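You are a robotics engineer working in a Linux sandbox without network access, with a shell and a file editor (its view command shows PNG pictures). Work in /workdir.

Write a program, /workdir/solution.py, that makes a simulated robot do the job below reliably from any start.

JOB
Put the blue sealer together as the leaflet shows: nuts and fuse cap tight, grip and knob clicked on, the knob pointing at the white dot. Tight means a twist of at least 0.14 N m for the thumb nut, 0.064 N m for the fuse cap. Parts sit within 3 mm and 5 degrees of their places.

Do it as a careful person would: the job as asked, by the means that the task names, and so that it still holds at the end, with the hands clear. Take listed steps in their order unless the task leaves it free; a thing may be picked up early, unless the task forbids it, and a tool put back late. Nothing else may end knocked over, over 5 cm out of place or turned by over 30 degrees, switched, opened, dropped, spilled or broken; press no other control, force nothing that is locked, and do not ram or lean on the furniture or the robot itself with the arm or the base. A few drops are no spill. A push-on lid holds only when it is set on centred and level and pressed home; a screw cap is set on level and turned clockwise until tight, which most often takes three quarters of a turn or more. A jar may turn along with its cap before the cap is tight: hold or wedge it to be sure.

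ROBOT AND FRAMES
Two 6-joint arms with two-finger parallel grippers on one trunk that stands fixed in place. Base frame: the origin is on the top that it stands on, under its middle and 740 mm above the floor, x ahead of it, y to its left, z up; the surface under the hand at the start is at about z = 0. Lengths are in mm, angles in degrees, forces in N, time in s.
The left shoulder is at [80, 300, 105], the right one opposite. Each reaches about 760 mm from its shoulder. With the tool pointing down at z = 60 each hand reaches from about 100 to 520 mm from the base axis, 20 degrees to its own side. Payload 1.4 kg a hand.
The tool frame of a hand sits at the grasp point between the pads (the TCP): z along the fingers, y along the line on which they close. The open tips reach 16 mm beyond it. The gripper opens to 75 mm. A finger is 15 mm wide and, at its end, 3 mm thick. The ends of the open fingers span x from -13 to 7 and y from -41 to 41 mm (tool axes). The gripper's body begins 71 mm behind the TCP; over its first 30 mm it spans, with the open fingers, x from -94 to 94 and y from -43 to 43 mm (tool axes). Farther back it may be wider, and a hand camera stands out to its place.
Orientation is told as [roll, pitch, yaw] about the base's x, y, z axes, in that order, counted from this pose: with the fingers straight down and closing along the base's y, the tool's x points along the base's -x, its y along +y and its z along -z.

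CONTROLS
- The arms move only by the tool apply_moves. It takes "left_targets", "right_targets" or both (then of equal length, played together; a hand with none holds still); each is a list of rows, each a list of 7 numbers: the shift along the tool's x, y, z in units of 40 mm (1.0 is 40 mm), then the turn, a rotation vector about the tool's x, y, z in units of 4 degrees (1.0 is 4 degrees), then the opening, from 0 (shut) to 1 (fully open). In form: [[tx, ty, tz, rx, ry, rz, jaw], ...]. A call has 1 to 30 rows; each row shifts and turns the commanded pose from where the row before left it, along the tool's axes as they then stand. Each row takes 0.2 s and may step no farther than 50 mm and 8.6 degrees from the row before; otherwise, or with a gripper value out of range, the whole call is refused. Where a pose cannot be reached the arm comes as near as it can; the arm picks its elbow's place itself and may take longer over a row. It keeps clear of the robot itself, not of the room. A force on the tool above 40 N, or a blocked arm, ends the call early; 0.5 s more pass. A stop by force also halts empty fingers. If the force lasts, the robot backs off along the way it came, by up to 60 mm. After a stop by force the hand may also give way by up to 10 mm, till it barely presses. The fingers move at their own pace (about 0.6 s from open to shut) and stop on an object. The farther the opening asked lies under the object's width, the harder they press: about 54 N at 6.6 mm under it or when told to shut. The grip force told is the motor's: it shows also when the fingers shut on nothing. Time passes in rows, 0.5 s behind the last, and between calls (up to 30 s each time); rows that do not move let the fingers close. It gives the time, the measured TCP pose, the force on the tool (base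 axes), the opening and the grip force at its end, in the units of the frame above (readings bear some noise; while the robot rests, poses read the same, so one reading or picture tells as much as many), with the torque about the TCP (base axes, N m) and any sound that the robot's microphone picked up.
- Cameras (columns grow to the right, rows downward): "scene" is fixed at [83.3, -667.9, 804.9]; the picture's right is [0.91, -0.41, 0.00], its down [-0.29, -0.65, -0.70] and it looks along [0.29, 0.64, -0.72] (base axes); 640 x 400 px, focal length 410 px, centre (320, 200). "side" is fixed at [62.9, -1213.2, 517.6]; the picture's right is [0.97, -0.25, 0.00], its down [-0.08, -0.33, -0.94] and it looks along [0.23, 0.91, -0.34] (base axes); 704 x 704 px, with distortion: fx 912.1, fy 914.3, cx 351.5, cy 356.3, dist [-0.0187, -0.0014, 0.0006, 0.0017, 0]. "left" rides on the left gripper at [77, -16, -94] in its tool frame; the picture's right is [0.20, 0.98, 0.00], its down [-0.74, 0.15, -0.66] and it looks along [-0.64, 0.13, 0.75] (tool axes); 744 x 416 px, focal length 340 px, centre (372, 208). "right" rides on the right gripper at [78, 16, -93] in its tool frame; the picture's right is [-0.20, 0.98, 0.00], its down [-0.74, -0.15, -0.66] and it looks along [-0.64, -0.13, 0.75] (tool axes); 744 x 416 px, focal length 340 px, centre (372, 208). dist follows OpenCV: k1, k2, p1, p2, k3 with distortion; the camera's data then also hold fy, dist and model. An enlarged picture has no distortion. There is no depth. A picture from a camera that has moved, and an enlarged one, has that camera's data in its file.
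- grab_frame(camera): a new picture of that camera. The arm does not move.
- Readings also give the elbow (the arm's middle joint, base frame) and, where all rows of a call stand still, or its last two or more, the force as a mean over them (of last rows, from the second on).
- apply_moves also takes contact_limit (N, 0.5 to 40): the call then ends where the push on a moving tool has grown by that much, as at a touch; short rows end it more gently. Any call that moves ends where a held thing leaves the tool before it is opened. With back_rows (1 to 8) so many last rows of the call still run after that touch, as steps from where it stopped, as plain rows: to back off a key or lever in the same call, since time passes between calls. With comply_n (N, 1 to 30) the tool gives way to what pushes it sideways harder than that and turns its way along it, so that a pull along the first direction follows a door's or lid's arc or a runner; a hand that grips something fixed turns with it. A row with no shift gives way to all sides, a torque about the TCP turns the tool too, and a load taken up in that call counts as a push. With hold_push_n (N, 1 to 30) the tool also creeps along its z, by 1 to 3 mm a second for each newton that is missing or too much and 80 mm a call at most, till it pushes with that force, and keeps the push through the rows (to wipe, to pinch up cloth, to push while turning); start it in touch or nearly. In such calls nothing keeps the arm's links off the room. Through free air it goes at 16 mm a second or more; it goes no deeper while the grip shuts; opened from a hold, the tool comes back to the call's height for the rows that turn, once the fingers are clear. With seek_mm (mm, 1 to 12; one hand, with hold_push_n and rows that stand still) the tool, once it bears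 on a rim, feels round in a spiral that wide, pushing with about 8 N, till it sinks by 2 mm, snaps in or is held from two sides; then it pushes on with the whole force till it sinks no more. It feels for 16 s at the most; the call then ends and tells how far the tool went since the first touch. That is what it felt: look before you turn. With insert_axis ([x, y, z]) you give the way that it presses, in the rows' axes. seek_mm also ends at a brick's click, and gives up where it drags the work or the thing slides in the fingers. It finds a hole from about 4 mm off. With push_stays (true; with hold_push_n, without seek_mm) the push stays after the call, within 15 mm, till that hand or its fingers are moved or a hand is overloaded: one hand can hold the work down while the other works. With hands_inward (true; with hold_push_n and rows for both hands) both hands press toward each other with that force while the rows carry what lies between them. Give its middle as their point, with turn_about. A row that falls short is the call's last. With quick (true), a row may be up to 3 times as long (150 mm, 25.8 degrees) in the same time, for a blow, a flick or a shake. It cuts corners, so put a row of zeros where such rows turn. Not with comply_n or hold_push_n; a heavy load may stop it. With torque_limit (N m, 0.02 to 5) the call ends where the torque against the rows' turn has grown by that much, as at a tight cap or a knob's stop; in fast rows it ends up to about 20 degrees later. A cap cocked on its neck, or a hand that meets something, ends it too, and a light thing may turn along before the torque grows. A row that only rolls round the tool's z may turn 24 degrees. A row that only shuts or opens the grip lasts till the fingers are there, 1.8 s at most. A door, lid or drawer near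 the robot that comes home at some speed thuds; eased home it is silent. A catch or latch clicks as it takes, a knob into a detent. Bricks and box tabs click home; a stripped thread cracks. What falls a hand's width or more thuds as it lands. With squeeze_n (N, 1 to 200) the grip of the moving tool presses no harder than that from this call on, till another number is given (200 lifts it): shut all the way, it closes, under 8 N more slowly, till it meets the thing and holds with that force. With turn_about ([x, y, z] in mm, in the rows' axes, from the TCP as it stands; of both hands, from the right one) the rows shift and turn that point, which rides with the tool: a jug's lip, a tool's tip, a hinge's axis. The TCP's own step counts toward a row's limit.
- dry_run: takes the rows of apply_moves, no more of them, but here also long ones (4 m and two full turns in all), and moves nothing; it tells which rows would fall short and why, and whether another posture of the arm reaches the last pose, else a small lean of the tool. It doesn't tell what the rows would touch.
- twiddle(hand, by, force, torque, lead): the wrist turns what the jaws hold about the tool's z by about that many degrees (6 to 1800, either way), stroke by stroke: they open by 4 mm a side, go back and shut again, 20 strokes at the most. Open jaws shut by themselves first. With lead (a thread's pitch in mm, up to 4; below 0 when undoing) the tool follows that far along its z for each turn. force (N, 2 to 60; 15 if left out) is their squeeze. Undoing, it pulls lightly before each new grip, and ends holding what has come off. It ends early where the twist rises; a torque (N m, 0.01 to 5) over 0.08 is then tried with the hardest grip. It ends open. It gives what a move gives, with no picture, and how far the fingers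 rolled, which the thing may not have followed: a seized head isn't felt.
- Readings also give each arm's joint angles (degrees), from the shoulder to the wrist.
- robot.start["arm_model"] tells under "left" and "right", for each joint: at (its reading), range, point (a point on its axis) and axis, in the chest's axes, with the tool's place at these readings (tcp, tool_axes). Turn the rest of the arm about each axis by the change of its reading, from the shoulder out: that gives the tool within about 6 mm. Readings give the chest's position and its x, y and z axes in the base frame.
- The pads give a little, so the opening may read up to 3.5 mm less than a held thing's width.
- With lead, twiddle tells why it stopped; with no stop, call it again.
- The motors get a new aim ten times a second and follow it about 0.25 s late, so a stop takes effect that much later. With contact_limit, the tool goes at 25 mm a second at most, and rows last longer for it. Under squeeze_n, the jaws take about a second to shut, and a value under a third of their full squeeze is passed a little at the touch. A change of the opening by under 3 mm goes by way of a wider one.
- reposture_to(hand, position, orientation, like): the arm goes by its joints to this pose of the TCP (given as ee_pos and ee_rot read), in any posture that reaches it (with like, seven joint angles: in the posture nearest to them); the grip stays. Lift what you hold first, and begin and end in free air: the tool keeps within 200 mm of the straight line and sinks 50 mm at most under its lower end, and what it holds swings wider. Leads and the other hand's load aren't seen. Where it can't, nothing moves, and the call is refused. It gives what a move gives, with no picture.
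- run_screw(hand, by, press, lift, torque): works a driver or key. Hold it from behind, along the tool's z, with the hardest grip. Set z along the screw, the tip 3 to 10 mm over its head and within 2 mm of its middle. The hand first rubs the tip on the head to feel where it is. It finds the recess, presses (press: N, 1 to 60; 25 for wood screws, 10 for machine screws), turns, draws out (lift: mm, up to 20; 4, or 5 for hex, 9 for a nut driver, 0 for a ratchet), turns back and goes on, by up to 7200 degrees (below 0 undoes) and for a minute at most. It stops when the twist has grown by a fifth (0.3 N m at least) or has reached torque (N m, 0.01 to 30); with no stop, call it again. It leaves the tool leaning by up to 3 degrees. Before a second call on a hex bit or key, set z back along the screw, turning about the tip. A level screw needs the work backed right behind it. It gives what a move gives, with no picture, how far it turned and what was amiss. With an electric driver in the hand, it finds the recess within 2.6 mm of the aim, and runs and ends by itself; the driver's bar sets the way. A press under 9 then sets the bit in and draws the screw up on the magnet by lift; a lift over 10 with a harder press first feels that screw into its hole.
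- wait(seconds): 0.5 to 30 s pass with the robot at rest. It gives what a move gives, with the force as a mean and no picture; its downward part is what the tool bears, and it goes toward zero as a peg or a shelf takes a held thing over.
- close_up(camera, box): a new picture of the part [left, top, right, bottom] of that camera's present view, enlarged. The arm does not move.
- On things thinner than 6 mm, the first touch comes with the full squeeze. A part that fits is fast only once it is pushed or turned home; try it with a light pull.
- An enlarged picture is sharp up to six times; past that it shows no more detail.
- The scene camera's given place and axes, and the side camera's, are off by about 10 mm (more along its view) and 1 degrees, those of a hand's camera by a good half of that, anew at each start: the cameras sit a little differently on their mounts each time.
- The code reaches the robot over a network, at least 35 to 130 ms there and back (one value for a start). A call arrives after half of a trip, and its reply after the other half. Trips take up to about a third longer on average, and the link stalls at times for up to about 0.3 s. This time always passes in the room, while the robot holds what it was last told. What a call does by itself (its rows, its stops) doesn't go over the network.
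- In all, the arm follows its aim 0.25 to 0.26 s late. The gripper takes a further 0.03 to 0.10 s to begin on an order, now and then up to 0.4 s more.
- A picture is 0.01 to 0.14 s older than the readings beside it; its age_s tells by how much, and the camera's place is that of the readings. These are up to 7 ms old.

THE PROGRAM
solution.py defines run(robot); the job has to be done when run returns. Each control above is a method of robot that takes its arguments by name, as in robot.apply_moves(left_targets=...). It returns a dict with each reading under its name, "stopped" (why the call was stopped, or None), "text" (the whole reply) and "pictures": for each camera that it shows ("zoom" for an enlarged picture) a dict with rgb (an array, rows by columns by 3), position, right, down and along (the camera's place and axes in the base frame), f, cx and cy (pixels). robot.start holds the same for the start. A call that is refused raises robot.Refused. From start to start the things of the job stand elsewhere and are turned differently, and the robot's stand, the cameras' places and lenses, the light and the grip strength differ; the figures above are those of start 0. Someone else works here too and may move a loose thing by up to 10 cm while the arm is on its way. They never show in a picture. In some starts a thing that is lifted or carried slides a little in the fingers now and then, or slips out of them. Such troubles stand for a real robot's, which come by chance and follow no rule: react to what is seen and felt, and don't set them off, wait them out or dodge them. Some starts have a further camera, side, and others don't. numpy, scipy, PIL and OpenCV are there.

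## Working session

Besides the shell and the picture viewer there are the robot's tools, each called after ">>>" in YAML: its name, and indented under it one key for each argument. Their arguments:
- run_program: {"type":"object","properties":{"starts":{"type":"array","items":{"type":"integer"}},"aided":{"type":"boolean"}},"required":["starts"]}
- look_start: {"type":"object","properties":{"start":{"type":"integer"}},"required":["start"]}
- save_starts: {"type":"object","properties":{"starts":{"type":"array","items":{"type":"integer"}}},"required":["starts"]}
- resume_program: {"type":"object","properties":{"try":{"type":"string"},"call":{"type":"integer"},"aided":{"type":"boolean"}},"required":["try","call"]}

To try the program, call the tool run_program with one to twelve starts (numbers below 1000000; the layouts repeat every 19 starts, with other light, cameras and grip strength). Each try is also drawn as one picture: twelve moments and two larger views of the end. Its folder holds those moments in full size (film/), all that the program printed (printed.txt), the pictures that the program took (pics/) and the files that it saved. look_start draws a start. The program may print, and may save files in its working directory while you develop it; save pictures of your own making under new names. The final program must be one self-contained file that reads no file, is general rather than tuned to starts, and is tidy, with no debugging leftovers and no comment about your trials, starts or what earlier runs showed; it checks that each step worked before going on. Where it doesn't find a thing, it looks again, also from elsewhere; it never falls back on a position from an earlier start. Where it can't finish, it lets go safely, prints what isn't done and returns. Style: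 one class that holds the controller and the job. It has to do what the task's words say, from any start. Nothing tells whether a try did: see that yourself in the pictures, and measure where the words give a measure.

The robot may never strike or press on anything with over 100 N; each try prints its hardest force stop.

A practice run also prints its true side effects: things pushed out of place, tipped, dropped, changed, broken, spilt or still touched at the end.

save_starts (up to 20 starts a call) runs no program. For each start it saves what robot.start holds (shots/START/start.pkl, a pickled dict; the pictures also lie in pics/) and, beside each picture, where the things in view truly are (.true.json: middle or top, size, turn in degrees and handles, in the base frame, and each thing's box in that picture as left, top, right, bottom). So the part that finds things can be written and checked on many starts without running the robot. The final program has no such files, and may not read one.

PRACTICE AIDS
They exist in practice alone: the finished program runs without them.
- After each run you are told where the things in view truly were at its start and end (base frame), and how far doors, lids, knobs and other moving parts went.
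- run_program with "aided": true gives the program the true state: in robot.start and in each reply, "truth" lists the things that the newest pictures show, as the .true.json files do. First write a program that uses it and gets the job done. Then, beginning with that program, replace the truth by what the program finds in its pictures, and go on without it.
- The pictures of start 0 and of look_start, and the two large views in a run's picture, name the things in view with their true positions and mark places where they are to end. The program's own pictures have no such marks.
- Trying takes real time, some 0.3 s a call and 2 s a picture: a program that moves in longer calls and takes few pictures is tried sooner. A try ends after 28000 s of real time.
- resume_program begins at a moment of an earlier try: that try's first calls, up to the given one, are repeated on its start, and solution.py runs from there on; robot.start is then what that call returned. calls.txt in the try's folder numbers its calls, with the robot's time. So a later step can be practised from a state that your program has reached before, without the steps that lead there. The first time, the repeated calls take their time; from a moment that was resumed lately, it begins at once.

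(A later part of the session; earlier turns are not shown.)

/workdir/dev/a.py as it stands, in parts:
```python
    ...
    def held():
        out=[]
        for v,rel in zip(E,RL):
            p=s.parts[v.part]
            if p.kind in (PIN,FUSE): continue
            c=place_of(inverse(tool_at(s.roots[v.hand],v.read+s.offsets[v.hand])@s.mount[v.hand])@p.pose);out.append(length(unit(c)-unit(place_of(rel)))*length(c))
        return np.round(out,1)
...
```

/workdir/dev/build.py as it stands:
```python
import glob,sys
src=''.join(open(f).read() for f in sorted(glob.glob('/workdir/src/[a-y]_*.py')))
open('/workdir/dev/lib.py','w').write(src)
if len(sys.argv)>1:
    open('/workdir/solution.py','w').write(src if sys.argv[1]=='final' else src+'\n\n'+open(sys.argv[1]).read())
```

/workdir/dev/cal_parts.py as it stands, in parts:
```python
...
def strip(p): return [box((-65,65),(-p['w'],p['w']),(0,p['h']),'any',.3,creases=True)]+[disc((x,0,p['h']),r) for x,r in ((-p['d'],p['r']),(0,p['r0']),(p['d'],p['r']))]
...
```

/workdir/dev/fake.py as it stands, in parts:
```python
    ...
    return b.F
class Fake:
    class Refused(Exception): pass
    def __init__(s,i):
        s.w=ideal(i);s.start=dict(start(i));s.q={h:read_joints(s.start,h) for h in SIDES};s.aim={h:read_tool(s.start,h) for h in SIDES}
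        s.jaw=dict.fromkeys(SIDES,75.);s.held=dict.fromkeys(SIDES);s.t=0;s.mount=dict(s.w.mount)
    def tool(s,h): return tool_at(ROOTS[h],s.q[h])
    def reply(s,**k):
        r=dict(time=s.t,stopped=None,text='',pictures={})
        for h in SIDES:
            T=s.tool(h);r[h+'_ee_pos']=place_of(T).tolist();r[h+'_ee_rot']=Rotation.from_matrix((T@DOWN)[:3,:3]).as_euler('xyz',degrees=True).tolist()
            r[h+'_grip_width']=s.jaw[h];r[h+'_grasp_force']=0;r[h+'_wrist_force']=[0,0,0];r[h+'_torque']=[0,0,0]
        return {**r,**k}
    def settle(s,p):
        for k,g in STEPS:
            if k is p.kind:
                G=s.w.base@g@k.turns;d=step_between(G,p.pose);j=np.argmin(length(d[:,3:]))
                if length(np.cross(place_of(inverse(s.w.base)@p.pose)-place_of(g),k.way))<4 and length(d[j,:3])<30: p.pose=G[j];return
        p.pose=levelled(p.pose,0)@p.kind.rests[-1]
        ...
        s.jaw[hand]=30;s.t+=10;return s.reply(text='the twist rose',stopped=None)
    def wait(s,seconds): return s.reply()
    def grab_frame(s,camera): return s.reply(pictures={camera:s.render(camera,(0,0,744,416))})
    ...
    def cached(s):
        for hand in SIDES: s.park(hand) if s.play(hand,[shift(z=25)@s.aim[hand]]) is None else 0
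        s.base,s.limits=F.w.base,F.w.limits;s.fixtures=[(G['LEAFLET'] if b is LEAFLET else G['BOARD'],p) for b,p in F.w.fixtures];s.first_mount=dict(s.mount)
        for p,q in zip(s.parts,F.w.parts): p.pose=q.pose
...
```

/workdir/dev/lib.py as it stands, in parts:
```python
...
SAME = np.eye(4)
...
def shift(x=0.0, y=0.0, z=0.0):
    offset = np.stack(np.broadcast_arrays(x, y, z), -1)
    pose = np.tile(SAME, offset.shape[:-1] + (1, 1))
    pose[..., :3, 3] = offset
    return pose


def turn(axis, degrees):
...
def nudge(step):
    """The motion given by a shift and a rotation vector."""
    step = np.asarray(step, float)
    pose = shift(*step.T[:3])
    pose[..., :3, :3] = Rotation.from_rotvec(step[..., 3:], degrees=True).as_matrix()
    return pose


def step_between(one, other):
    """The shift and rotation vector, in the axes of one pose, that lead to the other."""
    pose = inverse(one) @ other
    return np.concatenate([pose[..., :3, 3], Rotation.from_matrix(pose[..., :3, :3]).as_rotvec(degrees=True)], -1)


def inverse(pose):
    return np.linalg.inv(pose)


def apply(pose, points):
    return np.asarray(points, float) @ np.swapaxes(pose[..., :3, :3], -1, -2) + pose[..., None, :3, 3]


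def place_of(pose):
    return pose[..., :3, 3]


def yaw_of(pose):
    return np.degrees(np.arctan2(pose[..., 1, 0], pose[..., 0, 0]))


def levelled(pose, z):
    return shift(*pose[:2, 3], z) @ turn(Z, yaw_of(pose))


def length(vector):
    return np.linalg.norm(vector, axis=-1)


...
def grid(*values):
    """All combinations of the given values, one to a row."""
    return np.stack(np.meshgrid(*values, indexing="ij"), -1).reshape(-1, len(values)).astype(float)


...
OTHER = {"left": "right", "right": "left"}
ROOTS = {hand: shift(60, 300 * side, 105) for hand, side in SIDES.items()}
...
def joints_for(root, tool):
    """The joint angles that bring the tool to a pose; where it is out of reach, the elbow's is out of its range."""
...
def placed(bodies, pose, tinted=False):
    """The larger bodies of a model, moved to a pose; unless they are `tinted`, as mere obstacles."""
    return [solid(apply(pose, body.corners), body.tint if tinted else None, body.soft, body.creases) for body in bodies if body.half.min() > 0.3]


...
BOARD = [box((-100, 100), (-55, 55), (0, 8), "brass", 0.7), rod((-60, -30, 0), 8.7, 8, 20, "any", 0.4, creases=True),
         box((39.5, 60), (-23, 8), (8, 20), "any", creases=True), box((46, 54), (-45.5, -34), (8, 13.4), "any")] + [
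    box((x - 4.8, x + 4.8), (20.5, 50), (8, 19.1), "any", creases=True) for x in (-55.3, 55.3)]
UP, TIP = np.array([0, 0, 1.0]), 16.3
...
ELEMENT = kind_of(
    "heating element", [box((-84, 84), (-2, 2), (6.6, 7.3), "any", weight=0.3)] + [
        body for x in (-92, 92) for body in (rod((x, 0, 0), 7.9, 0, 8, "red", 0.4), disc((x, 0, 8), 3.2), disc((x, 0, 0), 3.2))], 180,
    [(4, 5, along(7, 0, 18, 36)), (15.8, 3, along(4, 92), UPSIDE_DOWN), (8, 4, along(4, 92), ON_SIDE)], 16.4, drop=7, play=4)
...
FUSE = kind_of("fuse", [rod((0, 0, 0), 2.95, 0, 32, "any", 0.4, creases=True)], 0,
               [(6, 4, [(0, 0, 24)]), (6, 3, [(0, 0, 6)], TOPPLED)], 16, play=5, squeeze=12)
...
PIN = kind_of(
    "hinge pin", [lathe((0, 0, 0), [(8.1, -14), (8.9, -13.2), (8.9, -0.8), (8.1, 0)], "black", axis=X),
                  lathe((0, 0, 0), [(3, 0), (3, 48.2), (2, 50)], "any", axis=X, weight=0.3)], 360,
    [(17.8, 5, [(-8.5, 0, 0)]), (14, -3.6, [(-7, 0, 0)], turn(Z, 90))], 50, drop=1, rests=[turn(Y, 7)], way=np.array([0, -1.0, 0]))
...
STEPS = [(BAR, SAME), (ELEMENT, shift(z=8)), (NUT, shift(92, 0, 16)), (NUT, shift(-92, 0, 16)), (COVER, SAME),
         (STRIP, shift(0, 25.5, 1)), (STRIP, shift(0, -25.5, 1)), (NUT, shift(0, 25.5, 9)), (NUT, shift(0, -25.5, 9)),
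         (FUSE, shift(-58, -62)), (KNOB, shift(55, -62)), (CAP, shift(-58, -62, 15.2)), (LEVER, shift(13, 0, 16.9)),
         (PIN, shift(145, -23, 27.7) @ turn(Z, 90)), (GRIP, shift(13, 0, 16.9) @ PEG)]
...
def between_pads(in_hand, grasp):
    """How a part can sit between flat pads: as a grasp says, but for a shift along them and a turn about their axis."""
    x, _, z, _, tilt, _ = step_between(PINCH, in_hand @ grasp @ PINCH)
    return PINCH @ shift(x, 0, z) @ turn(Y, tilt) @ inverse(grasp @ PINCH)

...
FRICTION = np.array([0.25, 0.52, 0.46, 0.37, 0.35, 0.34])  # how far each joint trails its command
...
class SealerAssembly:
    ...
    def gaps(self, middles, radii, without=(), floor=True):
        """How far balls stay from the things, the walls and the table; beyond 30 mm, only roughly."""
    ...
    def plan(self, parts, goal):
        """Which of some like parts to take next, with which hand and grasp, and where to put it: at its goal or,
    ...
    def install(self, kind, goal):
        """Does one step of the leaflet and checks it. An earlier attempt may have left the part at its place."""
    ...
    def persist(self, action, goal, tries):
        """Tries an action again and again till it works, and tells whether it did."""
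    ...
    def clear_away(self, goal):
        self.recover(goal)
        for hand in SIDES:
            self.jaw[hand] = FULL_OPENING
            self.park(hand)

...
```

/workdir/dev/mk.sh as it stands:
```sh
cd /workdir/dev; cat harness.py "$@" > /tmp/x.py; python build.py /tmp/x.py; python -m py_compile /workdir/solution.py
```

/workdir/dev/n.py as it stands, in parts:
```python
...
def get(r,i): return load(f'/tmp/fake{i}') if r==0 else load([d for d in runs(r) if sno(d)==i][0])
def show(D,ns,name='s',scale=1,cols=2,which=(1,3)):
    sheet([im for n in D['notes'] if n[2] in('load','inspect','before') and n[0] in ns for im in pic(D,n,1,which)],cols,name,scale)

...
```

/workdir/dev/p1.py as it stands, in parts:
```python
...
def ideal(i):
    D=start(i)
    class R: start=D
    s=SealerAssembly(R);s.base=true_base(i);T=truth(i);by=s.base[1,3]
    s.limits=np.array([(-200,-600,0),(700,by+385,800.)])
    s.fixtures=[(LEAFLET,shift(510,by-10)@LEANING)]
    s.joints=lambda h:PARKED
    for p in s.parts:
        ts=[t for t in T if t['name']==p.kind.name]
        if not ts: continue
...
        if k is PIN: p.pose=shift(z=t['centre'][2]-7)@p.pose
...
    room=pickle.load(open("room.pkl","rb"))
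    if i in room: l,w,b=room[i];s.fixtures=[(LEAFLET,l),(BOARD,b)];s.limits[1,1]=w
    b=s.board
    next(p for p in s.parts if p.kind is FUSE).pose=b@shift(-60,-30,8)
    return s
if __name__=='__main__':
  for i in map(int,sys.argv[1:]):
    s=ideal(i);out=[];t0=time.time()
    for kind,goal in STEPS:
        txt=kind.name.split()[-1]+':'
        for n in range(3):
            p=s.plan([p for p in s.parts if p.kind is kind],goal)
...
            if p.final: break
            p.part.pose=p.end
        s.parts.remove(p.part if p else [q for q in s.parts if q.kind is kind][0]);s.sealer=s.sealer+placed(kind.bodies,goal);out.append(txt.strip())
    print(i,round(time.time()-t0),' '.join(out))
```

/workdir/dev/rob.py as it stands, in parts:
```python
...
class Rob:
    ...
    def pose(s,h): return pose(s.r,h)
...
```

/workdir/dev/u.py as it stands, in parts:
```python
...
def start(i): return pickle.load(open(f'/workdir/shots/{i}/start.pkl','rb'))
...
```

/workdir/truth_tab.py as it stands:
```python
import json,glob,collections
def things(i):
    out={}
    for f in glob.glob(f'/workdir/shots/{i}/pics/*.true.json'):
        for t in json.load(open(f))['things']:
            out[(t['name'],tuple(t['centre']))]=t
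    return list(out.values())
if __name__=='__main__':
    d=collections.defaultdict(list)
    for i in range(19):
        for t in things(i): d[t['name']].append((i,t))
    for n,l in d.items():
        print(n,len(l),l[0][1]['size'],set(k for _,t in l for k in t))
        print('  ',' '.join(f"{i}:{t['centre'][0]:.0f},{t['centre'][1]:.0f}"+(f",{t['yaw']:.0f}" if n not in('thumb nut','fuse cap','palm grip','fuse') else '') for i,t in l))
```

View /workdir/start0/pics/000_scene.png

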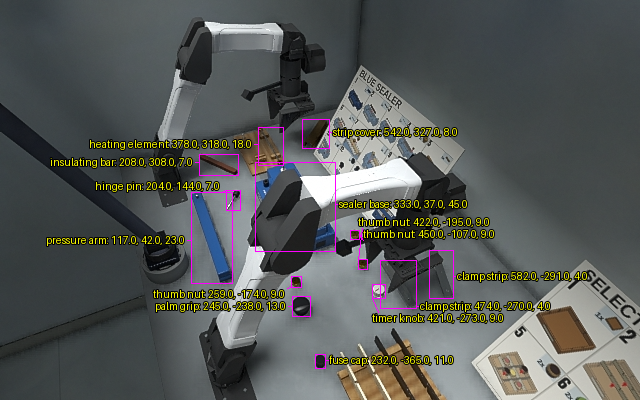

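```bash
cd /workdir; cat dev/util.py; ls runs | tail -20; du -sh runs; df -h /workdir | tail -1; python -c "
from truth_tab import things
for t in things(0): print(t)
"
```

```text
import glob,pickle,numpy as np,cv2
from PIL import Image
def last(k=-1): return sorted(glob.glob('/workdir/runs/*'))[k]
def run(n): return glob.glob(f'/workdir/runs/{n:03d}_*')
def pics(d=None):
    log=pickle.load(open((d or last())+'/log.pkl','rb'))
    return [p for n,k,r in log for p in r['pictures'].values()]
def sheet(ims,cols,name='s',scale=1):
    h=max(i.shape[0] for i in ims);w=max(i.shape[1] for i in ims)
    rows=-(-len(ims)//cols);S=np.zeros((rows*h,cols*w,3),np.uint8)
    for k,i in enumerate(ims): S[k//cols*h:k//cols*h+i.shape[0],k%cols*w:k%cols*w+i.shape[1]]=i
    if scale!=1: S=cv2.resize(S,None,fx=scale,fy=scale,interpolation=cv2.INTER_AREA if scale<1 else cv2.INTER_CUBIC)
    Image.fromarray(S).save(f'/workdir/pics/{name}.png')
def overlay(view,items,scale=1,reach=3,gamma=0.75):
    from vis import Outline
    im=(255*(view.rgb/255)**gamma).astype(np.uint8)
    if scale!=1: im=cv2.resize(im,None,fx=scale,fy=scale,interpolation=cv2.INTER_CUBIC)
    for solids,pose in items:
        o=Outline(view,solids,pose,reach)
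        if not len(o.points): continue
        g,s,_=o.match(pose,0.8)
        for p,w in zip(o.pixels,s):
            q=((p+.5)*scale-.5).round().astype(int)
            im[q[1]:q[1]+(2 if scale>1.5 else 1),q[0]:q[0]+2]=(0,255,0) if w>.5 else (255,0,0)
    return im
012_start3
012_start6
013_start0
013_start13
013_start3
014_start0
014_start3
015_start0
015_start13
015_start3
016_start0
017_start0
018_start0
019_start0
020_start0
020_start10
020_start13
020_start16
020_start3
020_start5
4.3G	runs
/dev/vda        252G  6.0G   76G   8% /
{'name': 'sealer base', 'centre': [333.0, 37.0, 45.0], 'size': [290.0, 128.0, 90.0], 'yaw': -91.0, 'tilt': 0, 'foot_top_z': [0.0, 90.0], 'box': [0, 0, 188, 102]}
{'name': 'insulating bar', 'centre': [208.0, 308.0, 7.0], 'size': [140.0, 14.0, 14.0], 'yaw': -57.0, 'tilt': 0, 'foot_top_z': [0.0, 14.0]}
{'name': 'heating element', 'centre': [378.0, 318.0, 18.0], 'size': [200.0, 16.0, 8.0], 'yaw': -91.0, 'tilt': 0, 'foot_top_z': [14.0, 22.0], 'box': [243, 43, 579, 143]}
{'name': 'strip cover', 'centre': [542.0, 327.0, 8.0], 'size': [136.0, 41.0, 17.0], 'yaw': -136.0, 'tilt': 0, 'foot_top_z': [0.0, 17.0], 'box': [312, 206, 430, 324]}
{'name': 'clamp strip', 'centre': [582.0, -291.0, 4.0], 'size': [130.0, 20.0, 8.0], 'yaw': -111.0, 'tilt': 0, 'foot_top_z': [0.0, 8.0]}
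{'name': 'clamp strip', 'centre': [474.0, -270.0, 4.0], 'size': [130.0, 20.0, 8.0], 'yaw': 87.0, 'tilt': 0, 'foot_top_z': [0.0, 8.0]}
{'name': 'fuse', 'centre': [314.0, 379.0, 24.0], 'size': [6.0, 6.0, 32.0], 'yaw': 89.0, 'tilt': 0, 'foot_top_z': [8.0, 40.0], 'box': [569, 0, 604, 7]}
{'name': 'pressure arm', 'centre': [117.0, 42.0, 23.0], 'size': [286.0, 28.0, 46.0], 'yaw': -91.0, 'tilt': 0, 'foot_top_z': [0.0, 46.0]}
{'name': 'hinge pin', 'centre': [204.0, 144.0, 7.0], 'size': [18.0, 64.0, 18.0], 'yaw': 135.0, 'tilt': 7, 'foot_top_z': [-6.0, 20.0]}
{'name': 'thumb nut', 'centre': [259.0, -174.0, 9.0], 'size': [22.0, 21.0, 18.0], 'yaw': -91.0, 'tilt': 0, 'foot_top_z': [0.0, 18.0]}
{'name': 'thumb nut', 'centre': [176.0, -105.0, 9.0], 'size': [22.0, 21.0, 18.0], 'yaw': 105.0, 'tilt': 0, 'foot_top_z': [0.0, 18.0]}
{'name': 'thumb nut', 'centre': [450.0, -107.0, 9.0], 'size': [22.0, 21.0, 18.0], 'yaw': 159.0, 'tilt': 0, 'foot_top_z': [0.0, 18.0]}
{'name': 'thumb nut', 'centre': [422.0, -195.0, 9.0], 'size': [22.0, 21.0, 18.0], 'yaw': -112.0, 'tilt': 0, 'foot_top_z': [0.0, 18.0]}
{'name': 'fuse cap', 'centre': [232.0, -365.0, 11.0], 'size': [20.0, 20.0, 22.0], 'yaw': -101.0, 'tilt': 0, 'foot_top_z': [0.0, 22.0]}
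{'name': 'timer knob', 'centre': [421.0, -273.0, 9.0], 'size': [27.0, 27.0, 17.0], 'yaw': -80.0, 'tilt': 0, 'foot_top_z': [0.0, 17.0]}
{'name': 'palm grip', 'centre': [245.0, -238.0, 13.0], 'size': [40.0, 40.0, 26.0], 'yaw': 89.0, 'tilt': 0, 'foot_top_z': [0.0, 26.0]}
```

```bash
cd /workdir/dev; export OMP_NUM_THREADS=1
python - <<'E'
s=open('p1.py').read()
a=s.index("        t=ts[0]");b=s.index("    room=")
s=s[:a]+"""        t=ts[0];T.remove(t);k=p.kind;p.pose=shift(*t['centre'][:2])@turn(Z,t['yaw']+(90 if k is PIN else 0))@(shift(-18) if k is PIN else SAME)@k.rests[0]
        if k is PIN: p.pose=shift(z=t['centre'][2]-7)@p.pose
        if k is ELEMENT: s.fixtures.append((BOARD,levelled(p.pose,0)@shift(0,-35)@turn(Z,0)));p.pose=shift(z=14)@p.pose
"""+s[b:s.index("if __name__")]+"""if __name__=='__main__':
  for i in map(int,sys.argv[1:]):
    s=ideal(i);out=[];t0=time.time()
    for kind,goal in STEPS:
        txt=kind.name.split()[-1]+':'
        for n in range(3):
            p=s.plan([p for p in s.parts if p.kind is kind],goal)
            if p is None: txt+='FAIL';break
            tool=p.start@kind.grasps[p.grasp]
            txt+=f"{p.hand[0]}{np.degrees(np.arccos(-tool[2,2].clip(-1,1))):.0f}/{p.cost:.0f}{'H' if p.passing else ''}{'r' if kind.rough[p.grasp] else ''} "
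            if p.final: break
            p.part.pose=p.end
        s.parts.remove(p.part if p else [q for q in s.parts if q.kind is kind][0]);s.sealer=s.sealer+placed(kind.bodies,goal);out.append(txt.strip())
    print(i,round(time.time()-t0),' '.join(out))
"""
open('p1.py','w').write(s)
E
python build.py; python -c "
from lib import *
for k in dict.fromkeys(k.name for k,_ in STEPS):
    k=[q for q,_ in STEPS if q.name==k][0];print(k.name,len(k.grasps),(~k.rough).sum(),len(k.turns),k.low,k.high,[place_of(r).round(1).tolist() for r in k.rests])
"; (python p1.py 0 1 2 3 4 5 6 7 8 9 > /tmp/a.txt 2>&1 & python p1.py 10 11 12 13 14 15 16 17 18 > /tmp/b.txt 2>&1; wait); cat /tmp/a.txt /tmp/b.txt
```

```text
insulating bar 1215 81 2 [-70.  -7.   0.] [70.  7. 14.] [[0.0, 0.0, 0.0]]
heating element 1383 45 2 [-9.99e+01 -7.90e+00 -2.00e-02] [99.9   7.9   8.02] [[0.0, 0.0, 0.0], [0.0, 0.0, 8.0], [0.0, 0.0, 7.9]]
thumb nut 220 11 24 [-11.   -11.    -0.02] [11.   11.   18.02] [[0.0, 0.0, 0.0], [0.0, 0.0, 18.0], [0.0, 0.0, 11.0]]
strip cover 4995 81 2 [-68.  -20.5   0. ] [68.  20.5 17. ] [[0.0, 0.0, 0.0], [0.0, 0.0, 17.0], [0.0, 0.0, 18.7]]
clamp strip 2835 81 2 [-6.5e+01 -1.0e+01 -2.0e-02] [65.   10.    8.02] [[0.0, 0.0, 0.0], [0.0, 0.0, 10.0]]
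fuse 97 11 24 [-2.95 -2.95  0.  ] [ 2.95  2.95 32.  ] [[0.0, 0.0, 0.0], [0.0, 0.0, 3.0]]
timer knob 2750 264 1 [-14.2 -14.2   0. ] [14.2 14.2 16.9] [[0.0, 0.0, 0.0], [0.0, 0.0, 16.9], [0.0, 0.0, 14.2]]
fuse cap 220 11 24 [-10. -10.   0.] [10.   10.   22.02] [[0.0, 0.0, 0.0], [0.0, 0.0, 22.0], [0.0, 0.0, 10.0]]
pressure arm 6480 126 1 [-143.    -14.02    0.  ] [143.    14.02  46.  ] [[0.0, 0.0, 0.0], [0.0, 0.0, 41.4], [0.0, 0.0, 14.0], [0.0, 0.0, 14.0]]
hinge pin 540 18 7 [-14.   -8.9  -8.9] [50.   8.9  8.9] [[0.0, 0.0, 8.9]]
palm grip 220 11 24 [-19.85 -19.85   0.  ] [19.85 19.85 26.  ] [[0.0, 0.0, 0.0], [0.0, 0.0, 26.0], [0.0, 0.0, 19.8]]
0 23 bar:l0/2 element:l0/2 nut:r10/1 nut:l20/2 cover:l10/2 strip:r10/4 strip:r30/8 nut:r20/2 nut:r10/1 fuse:l0/1 knob:r0/1 cap:r20/2 arm:l10/1 pin:l13/4 grip:l30/3
1 13 bar:l0/2 element:l10/2 nut:l10/1 nut:l10/1 cover:l10/2 strip:l10/4 strip:r14/10r l0/3 nut:l10/1 nut:l10/1 fuse:l10/2 knob:r20/2 cap:l0/1 arm:l10/1 pin:l13/4 grip:l10/2
2 24 bar:l0/3 element:l10/2 nut:r10/1 nut:l10/1 cover:l10/2 strip:r20/4 strip:r10/4 nut:r20/2 nut:r10/2 fuse:l0/1 knob:r0/1 cap:r20/2 arm:l10/2 pin:l15/8r l13/4 grip:r0/3 l10/1
3 12 bar:l0/2 element:l10/2 nut:l10/1 nut:l10/1 cover:l10/2 strip:l10/4 strip:l20/5 nut:l10/1 nut:l0/1 fuse:l10/2 knob:l0/1 cap:l0/1 arm:l0/1 pin:l33/6 grip:l10/1
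4 21 bar:l0/2 element:l10/2 nut:r10/1 nut:l0/1 cover:l10/2 strip:r20/5 strip:r20/4 nut:l20/2 nut:r20/2 fuse:l0/1 knob:r0/1 cap:l20/2 arm:l10/2 pin:l7/6r l13/3 grip:r0/3 l10/1
5 15 bar:l0/3 element:l10/2 nut:l10/1 nut:l10/1 cover:l20/3 strip:l10/3 strip:r10/7 l0/3 nut:l10/1 nut:l0/1 fuse:l0/1 knob:l20/3 cap:l0/1 arm:l10/1 pin:l20/6 grip:l10/1
6 20 bar:l20/6 element:l10/3 nut:r10/1 nut:l10/1 cover:l10/2 strip:r10/5 strip:r20/9r l10/3 nut:l20/2 nut:l10/1 fuse:l10/1 knob:r0/1 cap:r20/2 arm:l20/2 pin:l7/6r r13/4 grip:l10/2
7 24 bar:l10/3 element:l10/2 nut:r10/1 nut:l20/2 cover:l10/8r l10/2 strip:r10/5 strip:r20/4 nut:l20/3 nut:r20/2 fuse:l0/1 knob:r10/1 cap:r20/2 arm:r0/4 l20/2 pin:l17/8r r13/4 grip:l10/2
8 12 bar:l0/2 element:l0/2 nut:l10/1 nut:l10/1 cover:l14/8r l0/1 strip:l0/3 strip:r20/7 l0/3 nut:l10/1 nut:l0/2 fuse:l10/2 knob:l20/3 cap:l10/1 arm:l0/1 pin:l13/4 grip:l10/1
9 13 bar:l0/2 element:l10/2 nut:l0/1 nut:l0/1 cover:l0/2 strip:l0/3 strip:FAIL nut:l0/1 nut:l0/0 fuse:l10/2 knob:l0/1 cap:l0/1 arm:l0/1 pin:l12/6r l13/4 grip:l10/1
10 20 bar:l0/2 element:l0/2 nut:l10/1 nut:l0/1 cover:l20/4 strip:l10/3 strip:l20/5 nut:l10/1 nut:l0/1 fuse:l0/1 knob:l10/1 cap:l0/1 arm:l0/1 pin:l7/6r l13/4 grip:l10/1
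11 15 bar:l0/2 element:l10/2 nut:l10/1 nut:l10/1 cover:l20/4 strip:l10/3 strip:r30/9 l0/3 nut:l10/1 nut:l10/1 fuse:l10/2 knob:l0/1 cap:l0/1 arm:l0/1 pin:l7/6r l13/4 grip:l10/2
12 14 bar:l0/2 element:l10/2 nut:l10/1 nut:l10/1 cover:l0/1 strip:l0/4 strip:r0/6 l0/3 nut:l10/1 nut:l0/1 fuse:l0/1 knob:l0/1 cap:l0/1 arm:l0/2 pin:l13/4 grip:l10/1
13 20 bar:l0/2 element:l0/1 nut:l10/1 nut:l0/1 cover:l10/2 strip:l10/6 strip:r20/5 nut:l10/1 nut:l10/1 fuse:l0/1 knob:r20/2 cap:l0/1 arm:l0/1 pin:l13/5 grip:l10/1
14 16 bar:l0/2 element:l0/1 nut:l10/1 nut:l20/2 cover:l0/2 strip:r20/4 strip:r30/7 nut:l20/2 nut:r20/2 fuse:l0/1 knob:r10/1 cap:r30/4 arm:l10/1 pin:l13/4 grip:l10/2
15 16 bar:l0/2 element:l0/1 nut:l10/1 nut:l10/1 cover:l10/3 strip:l10/4 strip:r20/9r l0/3 nut:l10/1 nut:l0/1 fuse:l0/1 knob:l10/1 cap:l0/2 arm:l10/1 pin:l36/8 grip:l10/1
16 14 bar:l0/2 element:l10/2 nut:l10/1 nut:l10/1 cover:l10/2 strip:l0/3 strip:l0/4 nut:l10/1 nut:l0/1 fuse:l0/1 knob:l0/1 cap:l0/1 arm:l0/2 pin:l14/8r l13/4 grip:l10/1
17 16 bar:l0/3 element:l10/2 nut:l10/1 nut:l0/1 cover:l10/2 strip:l20/5 strip:r10/6 l0/3 nut:l10/1 nut:l30/3 fuse:l0/1 knob:r20/2 cap:l20/2 arm:l10/2 pin:l9/6r r13/4 grip:l10/2
18 24 bar:l0/3 element:l10/2 nut:r10/1 nut:l10/1 cover:l10/2 strip:r30/6 strip:r20/4 nut:l10/1 nut:r20/2 fuse:l0/1 knob:r0/1 cap:r20/2 arm:l20/2 pin:l9/6r r13/4 grip:r0/3 l10/1
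```

```bash
cd /workdir/dev; export OMP_NUM_THREADS=1
python - <<'E'
s=open('fake.py').read()
a=s.index("    def settle");b=s.index("    def wait")
s=s[:a]+'''    def settle(s,p,tumble=False):
        for k,g in STEPS:
            if k is p.kind and not tumble:
                G=s.w.base@g@k.turns;d=step_between(G,p.pose);j=np.argmin(length(d[:,3:]))
                if length(np.cross(place_of(inverse(s.w.base)@p.pose)-place_of(g),k.way))<4 and length(d[j,:3])<30:
                    p.pose=G[j]
                    if k is FUSE or k.twist: p.pose=s.w.base@shift(z=k.drop)@inverse(s.w.base)@p.pose
                    return
        R=p.kind.rests;r=R[s.rng.integers(len(R))] if tumble else max(R,key=lambda r:r[2,:3]@p.pose[2,:3])
        M=p.pose@inverse(r);p.pose=shift(*p.pose[:2,3])@turn(Z,yaw_of(M))@r
        if tumble: p.pose=shift(*s.rng.normal(size=2)*20)@p.pose;print('FAKE drop',p.kind.name,r[2,:3].round(1),place_of(p.pose).round())
    def apply_moves(s,left_targets=None,right_targets=None,**k):
        for h,rows in (('left',left_targets),('right',right_targets)):
            for r in rows or []:
                st=np.array(r[:6])*[40,40,40,4,4,4]
                if len(rows)>30 or length(st[:3])>50*(1+2*('quick' in k)) or length(st[3:])>8.6*(1+2*('quick' in k)) or not 0<=r[6]<=1: raise s.Refused('row')
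                s.aim[h]=s.aim[h]@nudge(st);low=apply(s.aim[h],grid((-4.7,3.8),(-s.jaw[h]/2-1,s.jaw[h]/2+1),[TIP]))[:,2].min()
                c=joints_for(ROOTS[h],shift(z=max(0,-low))@s.aim[h]);s.t+=.2
                if np.isfinite(c).all(): s.q[h]=np.clip(s.q[h],c-FRICTION,c+FRICTION) if low>0 else c
                T=s.tool(h);j=r[6]*75
                if s.held[h]: s.held[h][0].pose=T@s.held[h][1]
                if s.held[h] and j>s.held[h][2]:
                    if not (s.held[OTHER[h]] and s.held[OTHER[h]][0] is s.held[h][0]): s.settle(s.held[h][0])
                    s.held[h]=None
                if s.held[h] and T[2,3]>70 and s.held[h][0].kind.name in DROPS and s.w.gaps(place_of(T)[None]*[1,1,0],0,s.w.parts,False)[0]>50:
                    DROPS.remove(s.held[h][0].kind.name);s.settle(s.held[h][0],True);s.held[h]=None
                if not s.held[h]:
                    s.jaw[h]=j
                    for p in s.w.parts:
                        L=inverse(p.pose)@T;l=apply(L,[[0,0,14]])[0];G=p.kind.turns[:,None]@p.kind.squared
                        if not ((l>p.kind.low-4).all() and (l<p.kind.high+4).all()) or j>5: continue
                        d=np.linalg.norm((G-L)[...,:3,:]*[20,20,20,1],axis=(2,3));a,b=np.unravel_index(d.argmin(),d.shape);w=p.kind.widths[b]
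                        if w<=s.prev(h):
                            I=between_pads(inverse(T)@p.pose,G[a,b]);s.held[h]=(p,I,w);s.jaw[h]=w-1;p.pose=T@I
                setattr(s,'p'+h,s.jaw[h])
        s.t+=.5;r=s.reply();h='left' if left_targets else 'right'
        if 'torque_limit' in k:
            s.nt=getattr(s,'nt',0)+1
            if s.nt%2==0: r['stopped']='the torque grew';s.aim[h]=s.tool(h)
        if s.held[h]:
            p=s.held[h][0];r[h+'_torque']=[0,0,.4]
            if any(kk is p.kind and length(place_of(s.w.base@g)-place_of(p.pose))<2 for kk,g in STEPS): r['heard']='snap'
        return r
    def prev(s,h): return getattr(s,'p'+h,75)
'''+s[b:]
s=s.replace("s.t=0;s.mount","s.t=0;s.rng=np.random.default_rng(i);s.mount").replace("class Fake:","DROPS=os.environ.get('DROPS','').split(',')\nclass Fake:")
open('fake.py','w').write(s)
E
cat > x9.py <<'E'
import os
def experiment(s):
    cached(s)
    for i in eval(os.environ.get('STEPS','range(15)')):
        kind,goal=STEPS[i];t=time.time()
        ok=s.persist(lambda: s.install(kind,goal),goal,3)
        print(kind.name,ok,round(s.reply['time']),round(time.time()-t),flush=True)
    s.clear_away(goal)
E
sh mk.sh x9.py; (timeout 570 python fake.py 0 > /tmp/a.txt 2>&1 & STEPS='[4,9,10,11,12,13,14]' timeout 570 python fake.py 2 > /tmp/b.txt 2>&1; wait); cat /tmp/a.txt /tmp/b.txt
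```

```text
insulating bar True 35 13
heating element True 68 11
thumb nut True 129 19
thumb nut True 195 14
strip cover True 229 14
clamp strip True 260 16
clamp strip True 292 18
thumb nut True 365 17
thumb nut True 427 15
Setback: the fuse is not to be seen in its place
Setback: the fuse is not to be seen in its place
Setback: the fuse was not caught
fuse False 486 18
timer knob True 521 10
fuse cap True 587 16
Setback: the pressure arm is not to be seen in its place
Setback: the pressure arm is not to be seen in its place
Setback: the pressure arm is not to be seen in its place
pressure arm False 635 26
hinge pin True 681 27
Setback: the peg was not made out
Setback: the base was not made out
Setback: the peg was not made out
palm grip False 707 7
sim 713 cpu 238 real 243 {'apply_moves': 13, 'close_up': 44, 'grab_frame': 38} calls 791
strip cover True 42 17
fuse True 71 13
Setback: the timer knob does not sit right
timer knob True 142 27
fuse cap True 208 15
pressure arm True 236 16
hinge pin True 310 27
palm grip True 386 22
sim 391 cpu 138 real 138 {'apply_moves': 6, 'close_up': 22, 'grab_frame': 19} calls 448
```

```bash
cd /workdir/dev; export OMP_NUM_THREADS=1; python n.py 0 0 | awk '/plan fuse /,0' | cut -c1-200 | head -80
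```

```text
463 429 plan fuse left 1.01 True False 1.0 False
465 430 before fuse 0.65 [-0.1 -0.4  0.5 -0.1  0.2  0. ] 465
   arr | 0.0
468 435 table 8.53
469 435 gripped fuse 5 [-0.1 -0.1 -0.  -0.  -0.  -0. ]
477 444 load fuse 0.8 [ 1.3 -0.2 -1.7  0.  -1.1  0. ] [0.57, 0.29]
    miss [39.2  3.8] [-0.7  3.7 39.2  0.6 -2.8 -0.6]
   arr | 0.0
482 446 load fuse 0.83 [-0.3 -0.1  0.2 -0.   0.2  0. ] [0.48, 0.35]
    miss [18.7  0.1] [-0.1  0.  18.7  0.2 -0.2 -0. ]
487 447 load fuse 0.87 [-0.1 -0.1  0.4 -0.   0.4 -0. ] [0.08, 0.14]
    miss [8.  0.1] [ 0.1  0.   8.  -0.   0.2 -0. ]
492 449 load fuse 0.89 [-5.6  0.4 -0.6 -0.  -0.4  0. ] [-0.0, 0.18]
    miss [-1.1  5.9] [ 5.9  0.7 -1.1  0.1 -0.4 -0. ]
497 450 load fuse 0.1 [-1.5  0.1 -0.   0.   0.1  0. ] [0.0, 0.01]
    miss [-1.   0.6] [-0.6  0.  -1.   0.3  0.3  0.1]
506 455 inspect fuse 0.16 [-3.6 -0.3 -0.   0.6 -0.4 -0.1] [0.24, -0.05]
506 455 setback Setback('the fuse is not to be seen in its place')
514 465 inspect fuse 0.09 [ 0.8 -0.8  0.   0.1 -1.2  0. ] [0.03, -0.03]
514 465 setback Setback('the fuse is not to be seen in its place')
522 475 inspect fuse 0.3 [ 1.8 -4.3  0.3  0.6  1.1 -0.1] [0.25, 0.14]
522 475 plan fuse left 1.62 True False 1.0 False
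525 481 before fuse 0.22 [-6.2  5.4 -0.  -0.  -0.  -0. ] 525
   arr | 0.0
528 485 table 53.51
529 486 gripped fuse 0.0 [-0.2 -0.3 -0.  -0.  -0.  -0. ]
529 486 setback Setback('the fuse was not caught')
532 491 examined timer knob [0.96] 532
532 491 plan timer knob right 0.91 True False 1.0 False
534 493 before timer knob 0.96 [-0.   0.1 -0.   0.2  0.   0. ] 534
   arr | 0.0
538 499 table 0.0 -0.38
   arr | 0.0
542 504 gripped timer knob 25 [-0.  0. -0.  0. -0.  0.]
550 512 load timer knob 0.85 [ 0.4  0.1 -0.5 -0.1  0.6  0.1] [0.96, 0.36]
    miss [38.2  2.1] [-1.7  1.2 38.2  0.7  1.5  0.3]
   arr | 0.0
555 513 load timer knob 0.77 [ 0.7  0.3 -0.8 -0.2  0.6  0.2] [0.95, 0.35]
    miss [15.5  0.8] [-0.1 -0.8 15.5 -0.3  0.9  0.2]
560 515 load timer knob 0.78 [ 0.1  0.3 -0.1 -0.3  0.3  0.2] [0.94, 0.39]
    miss [4.3 0.1] [-0.   0.1  4.3 -0.4  0.3  0.2]
570 521 inspect timer knob 0.82 [-1.  -0.3  0.3  0.4  0.1 -0. ] [0.95, 0.87]
573 526 examined fuse cap [0.94] 573
573 526 plan fuse cap right 1.96 True False 0.99 False
575 528 before fuse cap 0.94 [-0.  -0.1  0.3  0.1 -0.2 -0.7] 575
   arr | 0.0
579 534 table -0.0 1.07
   arr | 0.0
583 540 gripped fuse cap 18.6 [-0.  -0.1 -0.  -0.  -0.  -0. ]
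591 547 load fuse cap 0.88 [ 0.4  0.  -0.5 -0.  -0.  -0. ] [0.79, 0.68]
    miss [42.5  2.9] [ 2.8  0.4 42.5  0.2  0.2  0. ]
   arr | 0.0
596 549 load fuse cap 0.73 [ 0.5  0.2 -0.6  0.1 -0.5  0. ] [0.79, 0.62]
    miss [19.9  0.6] [ 0.   0.6 19.9 -1.1 -0.3  0.1]
601 550 load fuse cap 0.76 [-0.2  0.1  0.3  0.1  0.1  0. ] [0.79, 0.67]
    miss [9.8 0.2] [ 0.1  0.1  9.8 -0.1  0.2  0. ]
606 552 load fuse cap 0.66 [-0.3  0.   0.5 -0.1  0.4 -0. ] [0.83, 0.31]
    miss [0.8 0.1] [ 0.1  0.1  0.8 -0.   0.5 -0. ]
615 557 inspect fuse cap 0.63 [ 0.1  0.5 -0.5  0.6 -1.1 -0.8] [0.51, 0.97]
615 557 strokes left 33 [0.5 0.5]
620 563 inspect fuse cap 0.94 [ 0.3 -0.1  1.9  1.4 -0.9 -0.3] [0.95]
   arr | 0.0
626 571 stroke 32 0.4 18.6 [ 0.  -0.1 16.4]
630 578 stroke 32 0.4 18.6 [ 0.  -0.1 15.9] 
634 584 tight [0.0, 0.4]
639 590 examined pressure arm [0.98, 0.81] 639
639 590 plan pressure arm left 1.19 True False 0.99 False
641 593 before pressure arm 0.63 [-1.5  0.   0.5  0.1 -0.1 -0. ] 641
   arr | 0.0
644 598 table 1.36
645 598 gripped pressure arm 27 [-0.  -0.1  0.   0.  -0.   0. ]
653 605 load pressure arm 0.64 [-2.6 -1.  -2.6  0.1 -1.8  0.9] [0.24, 0.7]
    miss [48.5  5.1] [ 4.3 -2.7 43.4 -0.1 -2.1 -0.1]
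   arr | 0.0
658 607 load pressure arm 0.67 [ 1.5 -0.7  0.7  0.1 -0.1  0.7] [0.33, 0.62]
    miss [24.6  1.5] [-1.3  0.5 24.3 -0.2 -0.2  0.1]
   arr | 0.0
663 608 load pressure arm 0.63 [-0.3 -0.8  0.3  0.1 -0.5  0.8] [0.33, 0.52]
    miss [25.6  0.9] [ 0.8 -0.3 24.3  0.  -0.5 -0. ]
668 610 load pressure arm 0.64 [ 2.2 -0.4 -0.7  0.   1.2  0.3] [0.32, 0.6]
```

```bash
cd /workdir/dev; export OMP_NUM_THREADS=1; python n.py 0 0 668 720 | cut -c1-200; python n.py 0 2 | awk '/knob/,0' | cut -c1-170 | head -50; python - <<'E'
from n import *
D=get(0,0);show(D,[487,492,506,668]+[n[0] for n in D['notes'] if n[2]=='inspect' and n[3]=='pressure arm'][:1],scale=.75,cols=2)
E
```

```text
668 610 load pressure arm 0.64 [ 2.2 -0.4 -0.7  0.   1.2  0.3] [0.32, 0.6]
    miss [18.4  3.1] [-2.6  0.5 15.3 -0.1  1.2  0.5]
673 611 load pressure arm 0.59 [-1.6 -0.7  1.1  0.1 -1.3  0.7] [0.3, 0.47]
    miss [11.   2.8] [ 2.5 -0.4  7.4  0.  -1.4 -0.4]
678 613 load pressure arm 0.62 [-0.3 -0.6  0.3  0.1  0.1  0.7] [0.29, 0.59]
    miss [1.8 0.7] [-0.2  0.5  1.3 -0.1  0.2 -0.1]
687 617 inspect pressure arm 0.11 [-0.6 -2.6 -1.4  0.1 -0.6  0.3] [0.0, 0.02]
687 617 setback Setback('the pressure arm is not to be seen in its place')
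695 627 inspect pressure arm 0.15 [ 1.5 -3.1  8.4  0.3  0.8  1.1] [0.02, 0.05]
695 627 setback Setback('the pressure arm is not to be seen in its place')
703 635 inspect pressure arm 0.23 [ -0.    2.3 -11.5  -0.8  -2.4  -1.3] [0.06, 0.06]
703 635 setback Setback('the pressure arm is not to be seen in its place')
706 640 examined hinge pin [0.96] 706
706 640 plan hinge pin left 4.11 True False 0.97 False
708 645 before hinge pin 0.97 [ 0.1 -0.   0.1  0.   0.  -0. ] 708
   arr | 0.0
712 651 table -0.0 -0.11
   arr | 0.0
716 657 gripped hinge pin 16.8 [ 0.1 -0.  -0.   0.   0.   0. ]
97 75 examined timer knob [0.95] 97
97 75 plan timer knob right 1.19 True False 1.0 False
99 78 before timer knob 0.95 [-0.1 -0.1 -0.2 -0.1  0.2  0.3] 99
   arr | 0.0
103 84 table -0.0 -0.29
   arr | 0.0
107 90 gripped timer knob 25 [ 0.  0. -0. -0. -0.  0.]
115 100 load timer knob 0.87 [ 1.1  0.3 -1.4  0.1  0.6 -0. ] [0.93, 0.89]
    miss [33.5  0.6] [ 0.3  0.6 33.5 -0.   0.4 -0.3]
   arr | 0.0
120 101 load timer knob 0.87 [ 0.2  0.3 -0.1 -0.1  0.5  0.3] [0.93, 0.87]
    miss [14.8  0.5] [ 0.3  0.4 14.8  0.1 -0.3 -0.2]
125 103 load timer knob 0.87 [ 0.7  0.3 -0.6 -0.1  0.9  0.8] [0.89, 0.76]
    miss [5.  0.7] [ 0.4  0.5  5.   0.7 -0.4 -0.5]
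130 104 load timer knob 0.87 [ 0.   0.3  0.  -0.   0.1  0.8] [0.89, 0.77]
    miss [0.4 0.1] [ 0.   0.1  0.4  0.1 -0.  -0.1]
132 106 press 5 [0 0 0] [ 0.2 -0.   5.   0.   0.1 -0. ]
133 107 press 10 [0 0 0] [ 0.4 -0.  10.   0.   0.1 -0. ]
142 111 inspect timer knob 0.91 [-0.1  1.  -1.   0.8 -0.1 -0.5] [0.92, 0.94]
142 111 setback Setback('the timer knob does not sit right')
150 121 inspect timer knob 0.81 [-0.4  0.2 -1.1  0.9 -0.1 -0.4] [0.94, 0.77]
150 121 plan timer knob right 1.39 True False 0.99 False
153 127 before timer knob 0.96 [ 0.3  0.  -0.2  0.2 -0.1  0.2] 153
   arr | 0.0
156 131 table 50.64
157 132 gripped timer knob 25 [-0.1 -0.1  0.   0.  -0.   0. ]
162 136 load timer knob 0.91 [-0.2  0.1  0.5 -0.  -0.4  0. ] [0.95, 0.09]
    miss [-0.8  1. ] [-0.5  0.9 -0.8  1.4  0.2  0.1]
167 136 load timer knob 0.92 [-0.1  0.   0.1 -0.1 -0.  -0. ] [0.97, 0.1]
    miss [0.4 0. ] [0.  0.  0.4 0.  0.1 0.1]
177 142 inspect timer knob 0.84 [-0.3 -0.  -0.   1.3 -0.2 -0.1] [0.96, 0.82]
180 147 examined fuse cap [0.95] 180
180 147 plan fuse cap right 2.12 True False 0.94 False
182 149 before fuse cap 0.97 [-0.1 -0.3 -0.4  0.2 -0.3  0.8] 182
   arr | 0.0
186 156 table -0.0 0.26
   arr | 0.0
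190 161 gripped fuse cap 18.6 [-0.   0.2  0.  -0.1 -0.   0. ]
198 168 load fuse cap 0.66 [ 1.   0.2 -1.2 -0.   0.2 -0. ] [0.83, 0.08]
    miss [40.7  2.1] [ 1.3 -1.7 40.7  1.7  0.3 -0.6]
   arr | 0.0
203 170 load fuse cap 0.52 [ 0.6  0.4 -0.5 -0.1  0.3  0. ] [0.81, 0.17]
    miss [20.3  0.3] [ 0.1  0.2 20.3  0.1  0.3 -0.2]
208 171 load fuse cap 0.76 [-1.3  0.   1.5 -0.1 -0.6  0. ] [0.83, -0.01]
    miss [9.5 1.7] [ 1.6  0.3  9.5 -1.7  0.6  0.8]
213 173 load fuse cap 0.83 [-0.2 -0.   0.3 -0.  -0.   0. ] [0.85, -0.0]
    miss [1.  0.3] [ 0.3  0.1  1.  -0.2  0.1 -0. ]
222 178 inspect fuse cap 0.65 [ 0.6 -0.2 -0.1 -0.5 -1.3 -3.3] [0.94, 0.28]
222 178 strokes left 33 [0.6 0.6]
227 184 inspect fuse cap 0.93 [ 0.2 -0.1  1.5 -1.9 -0.2 -0.3] [0.95]
```

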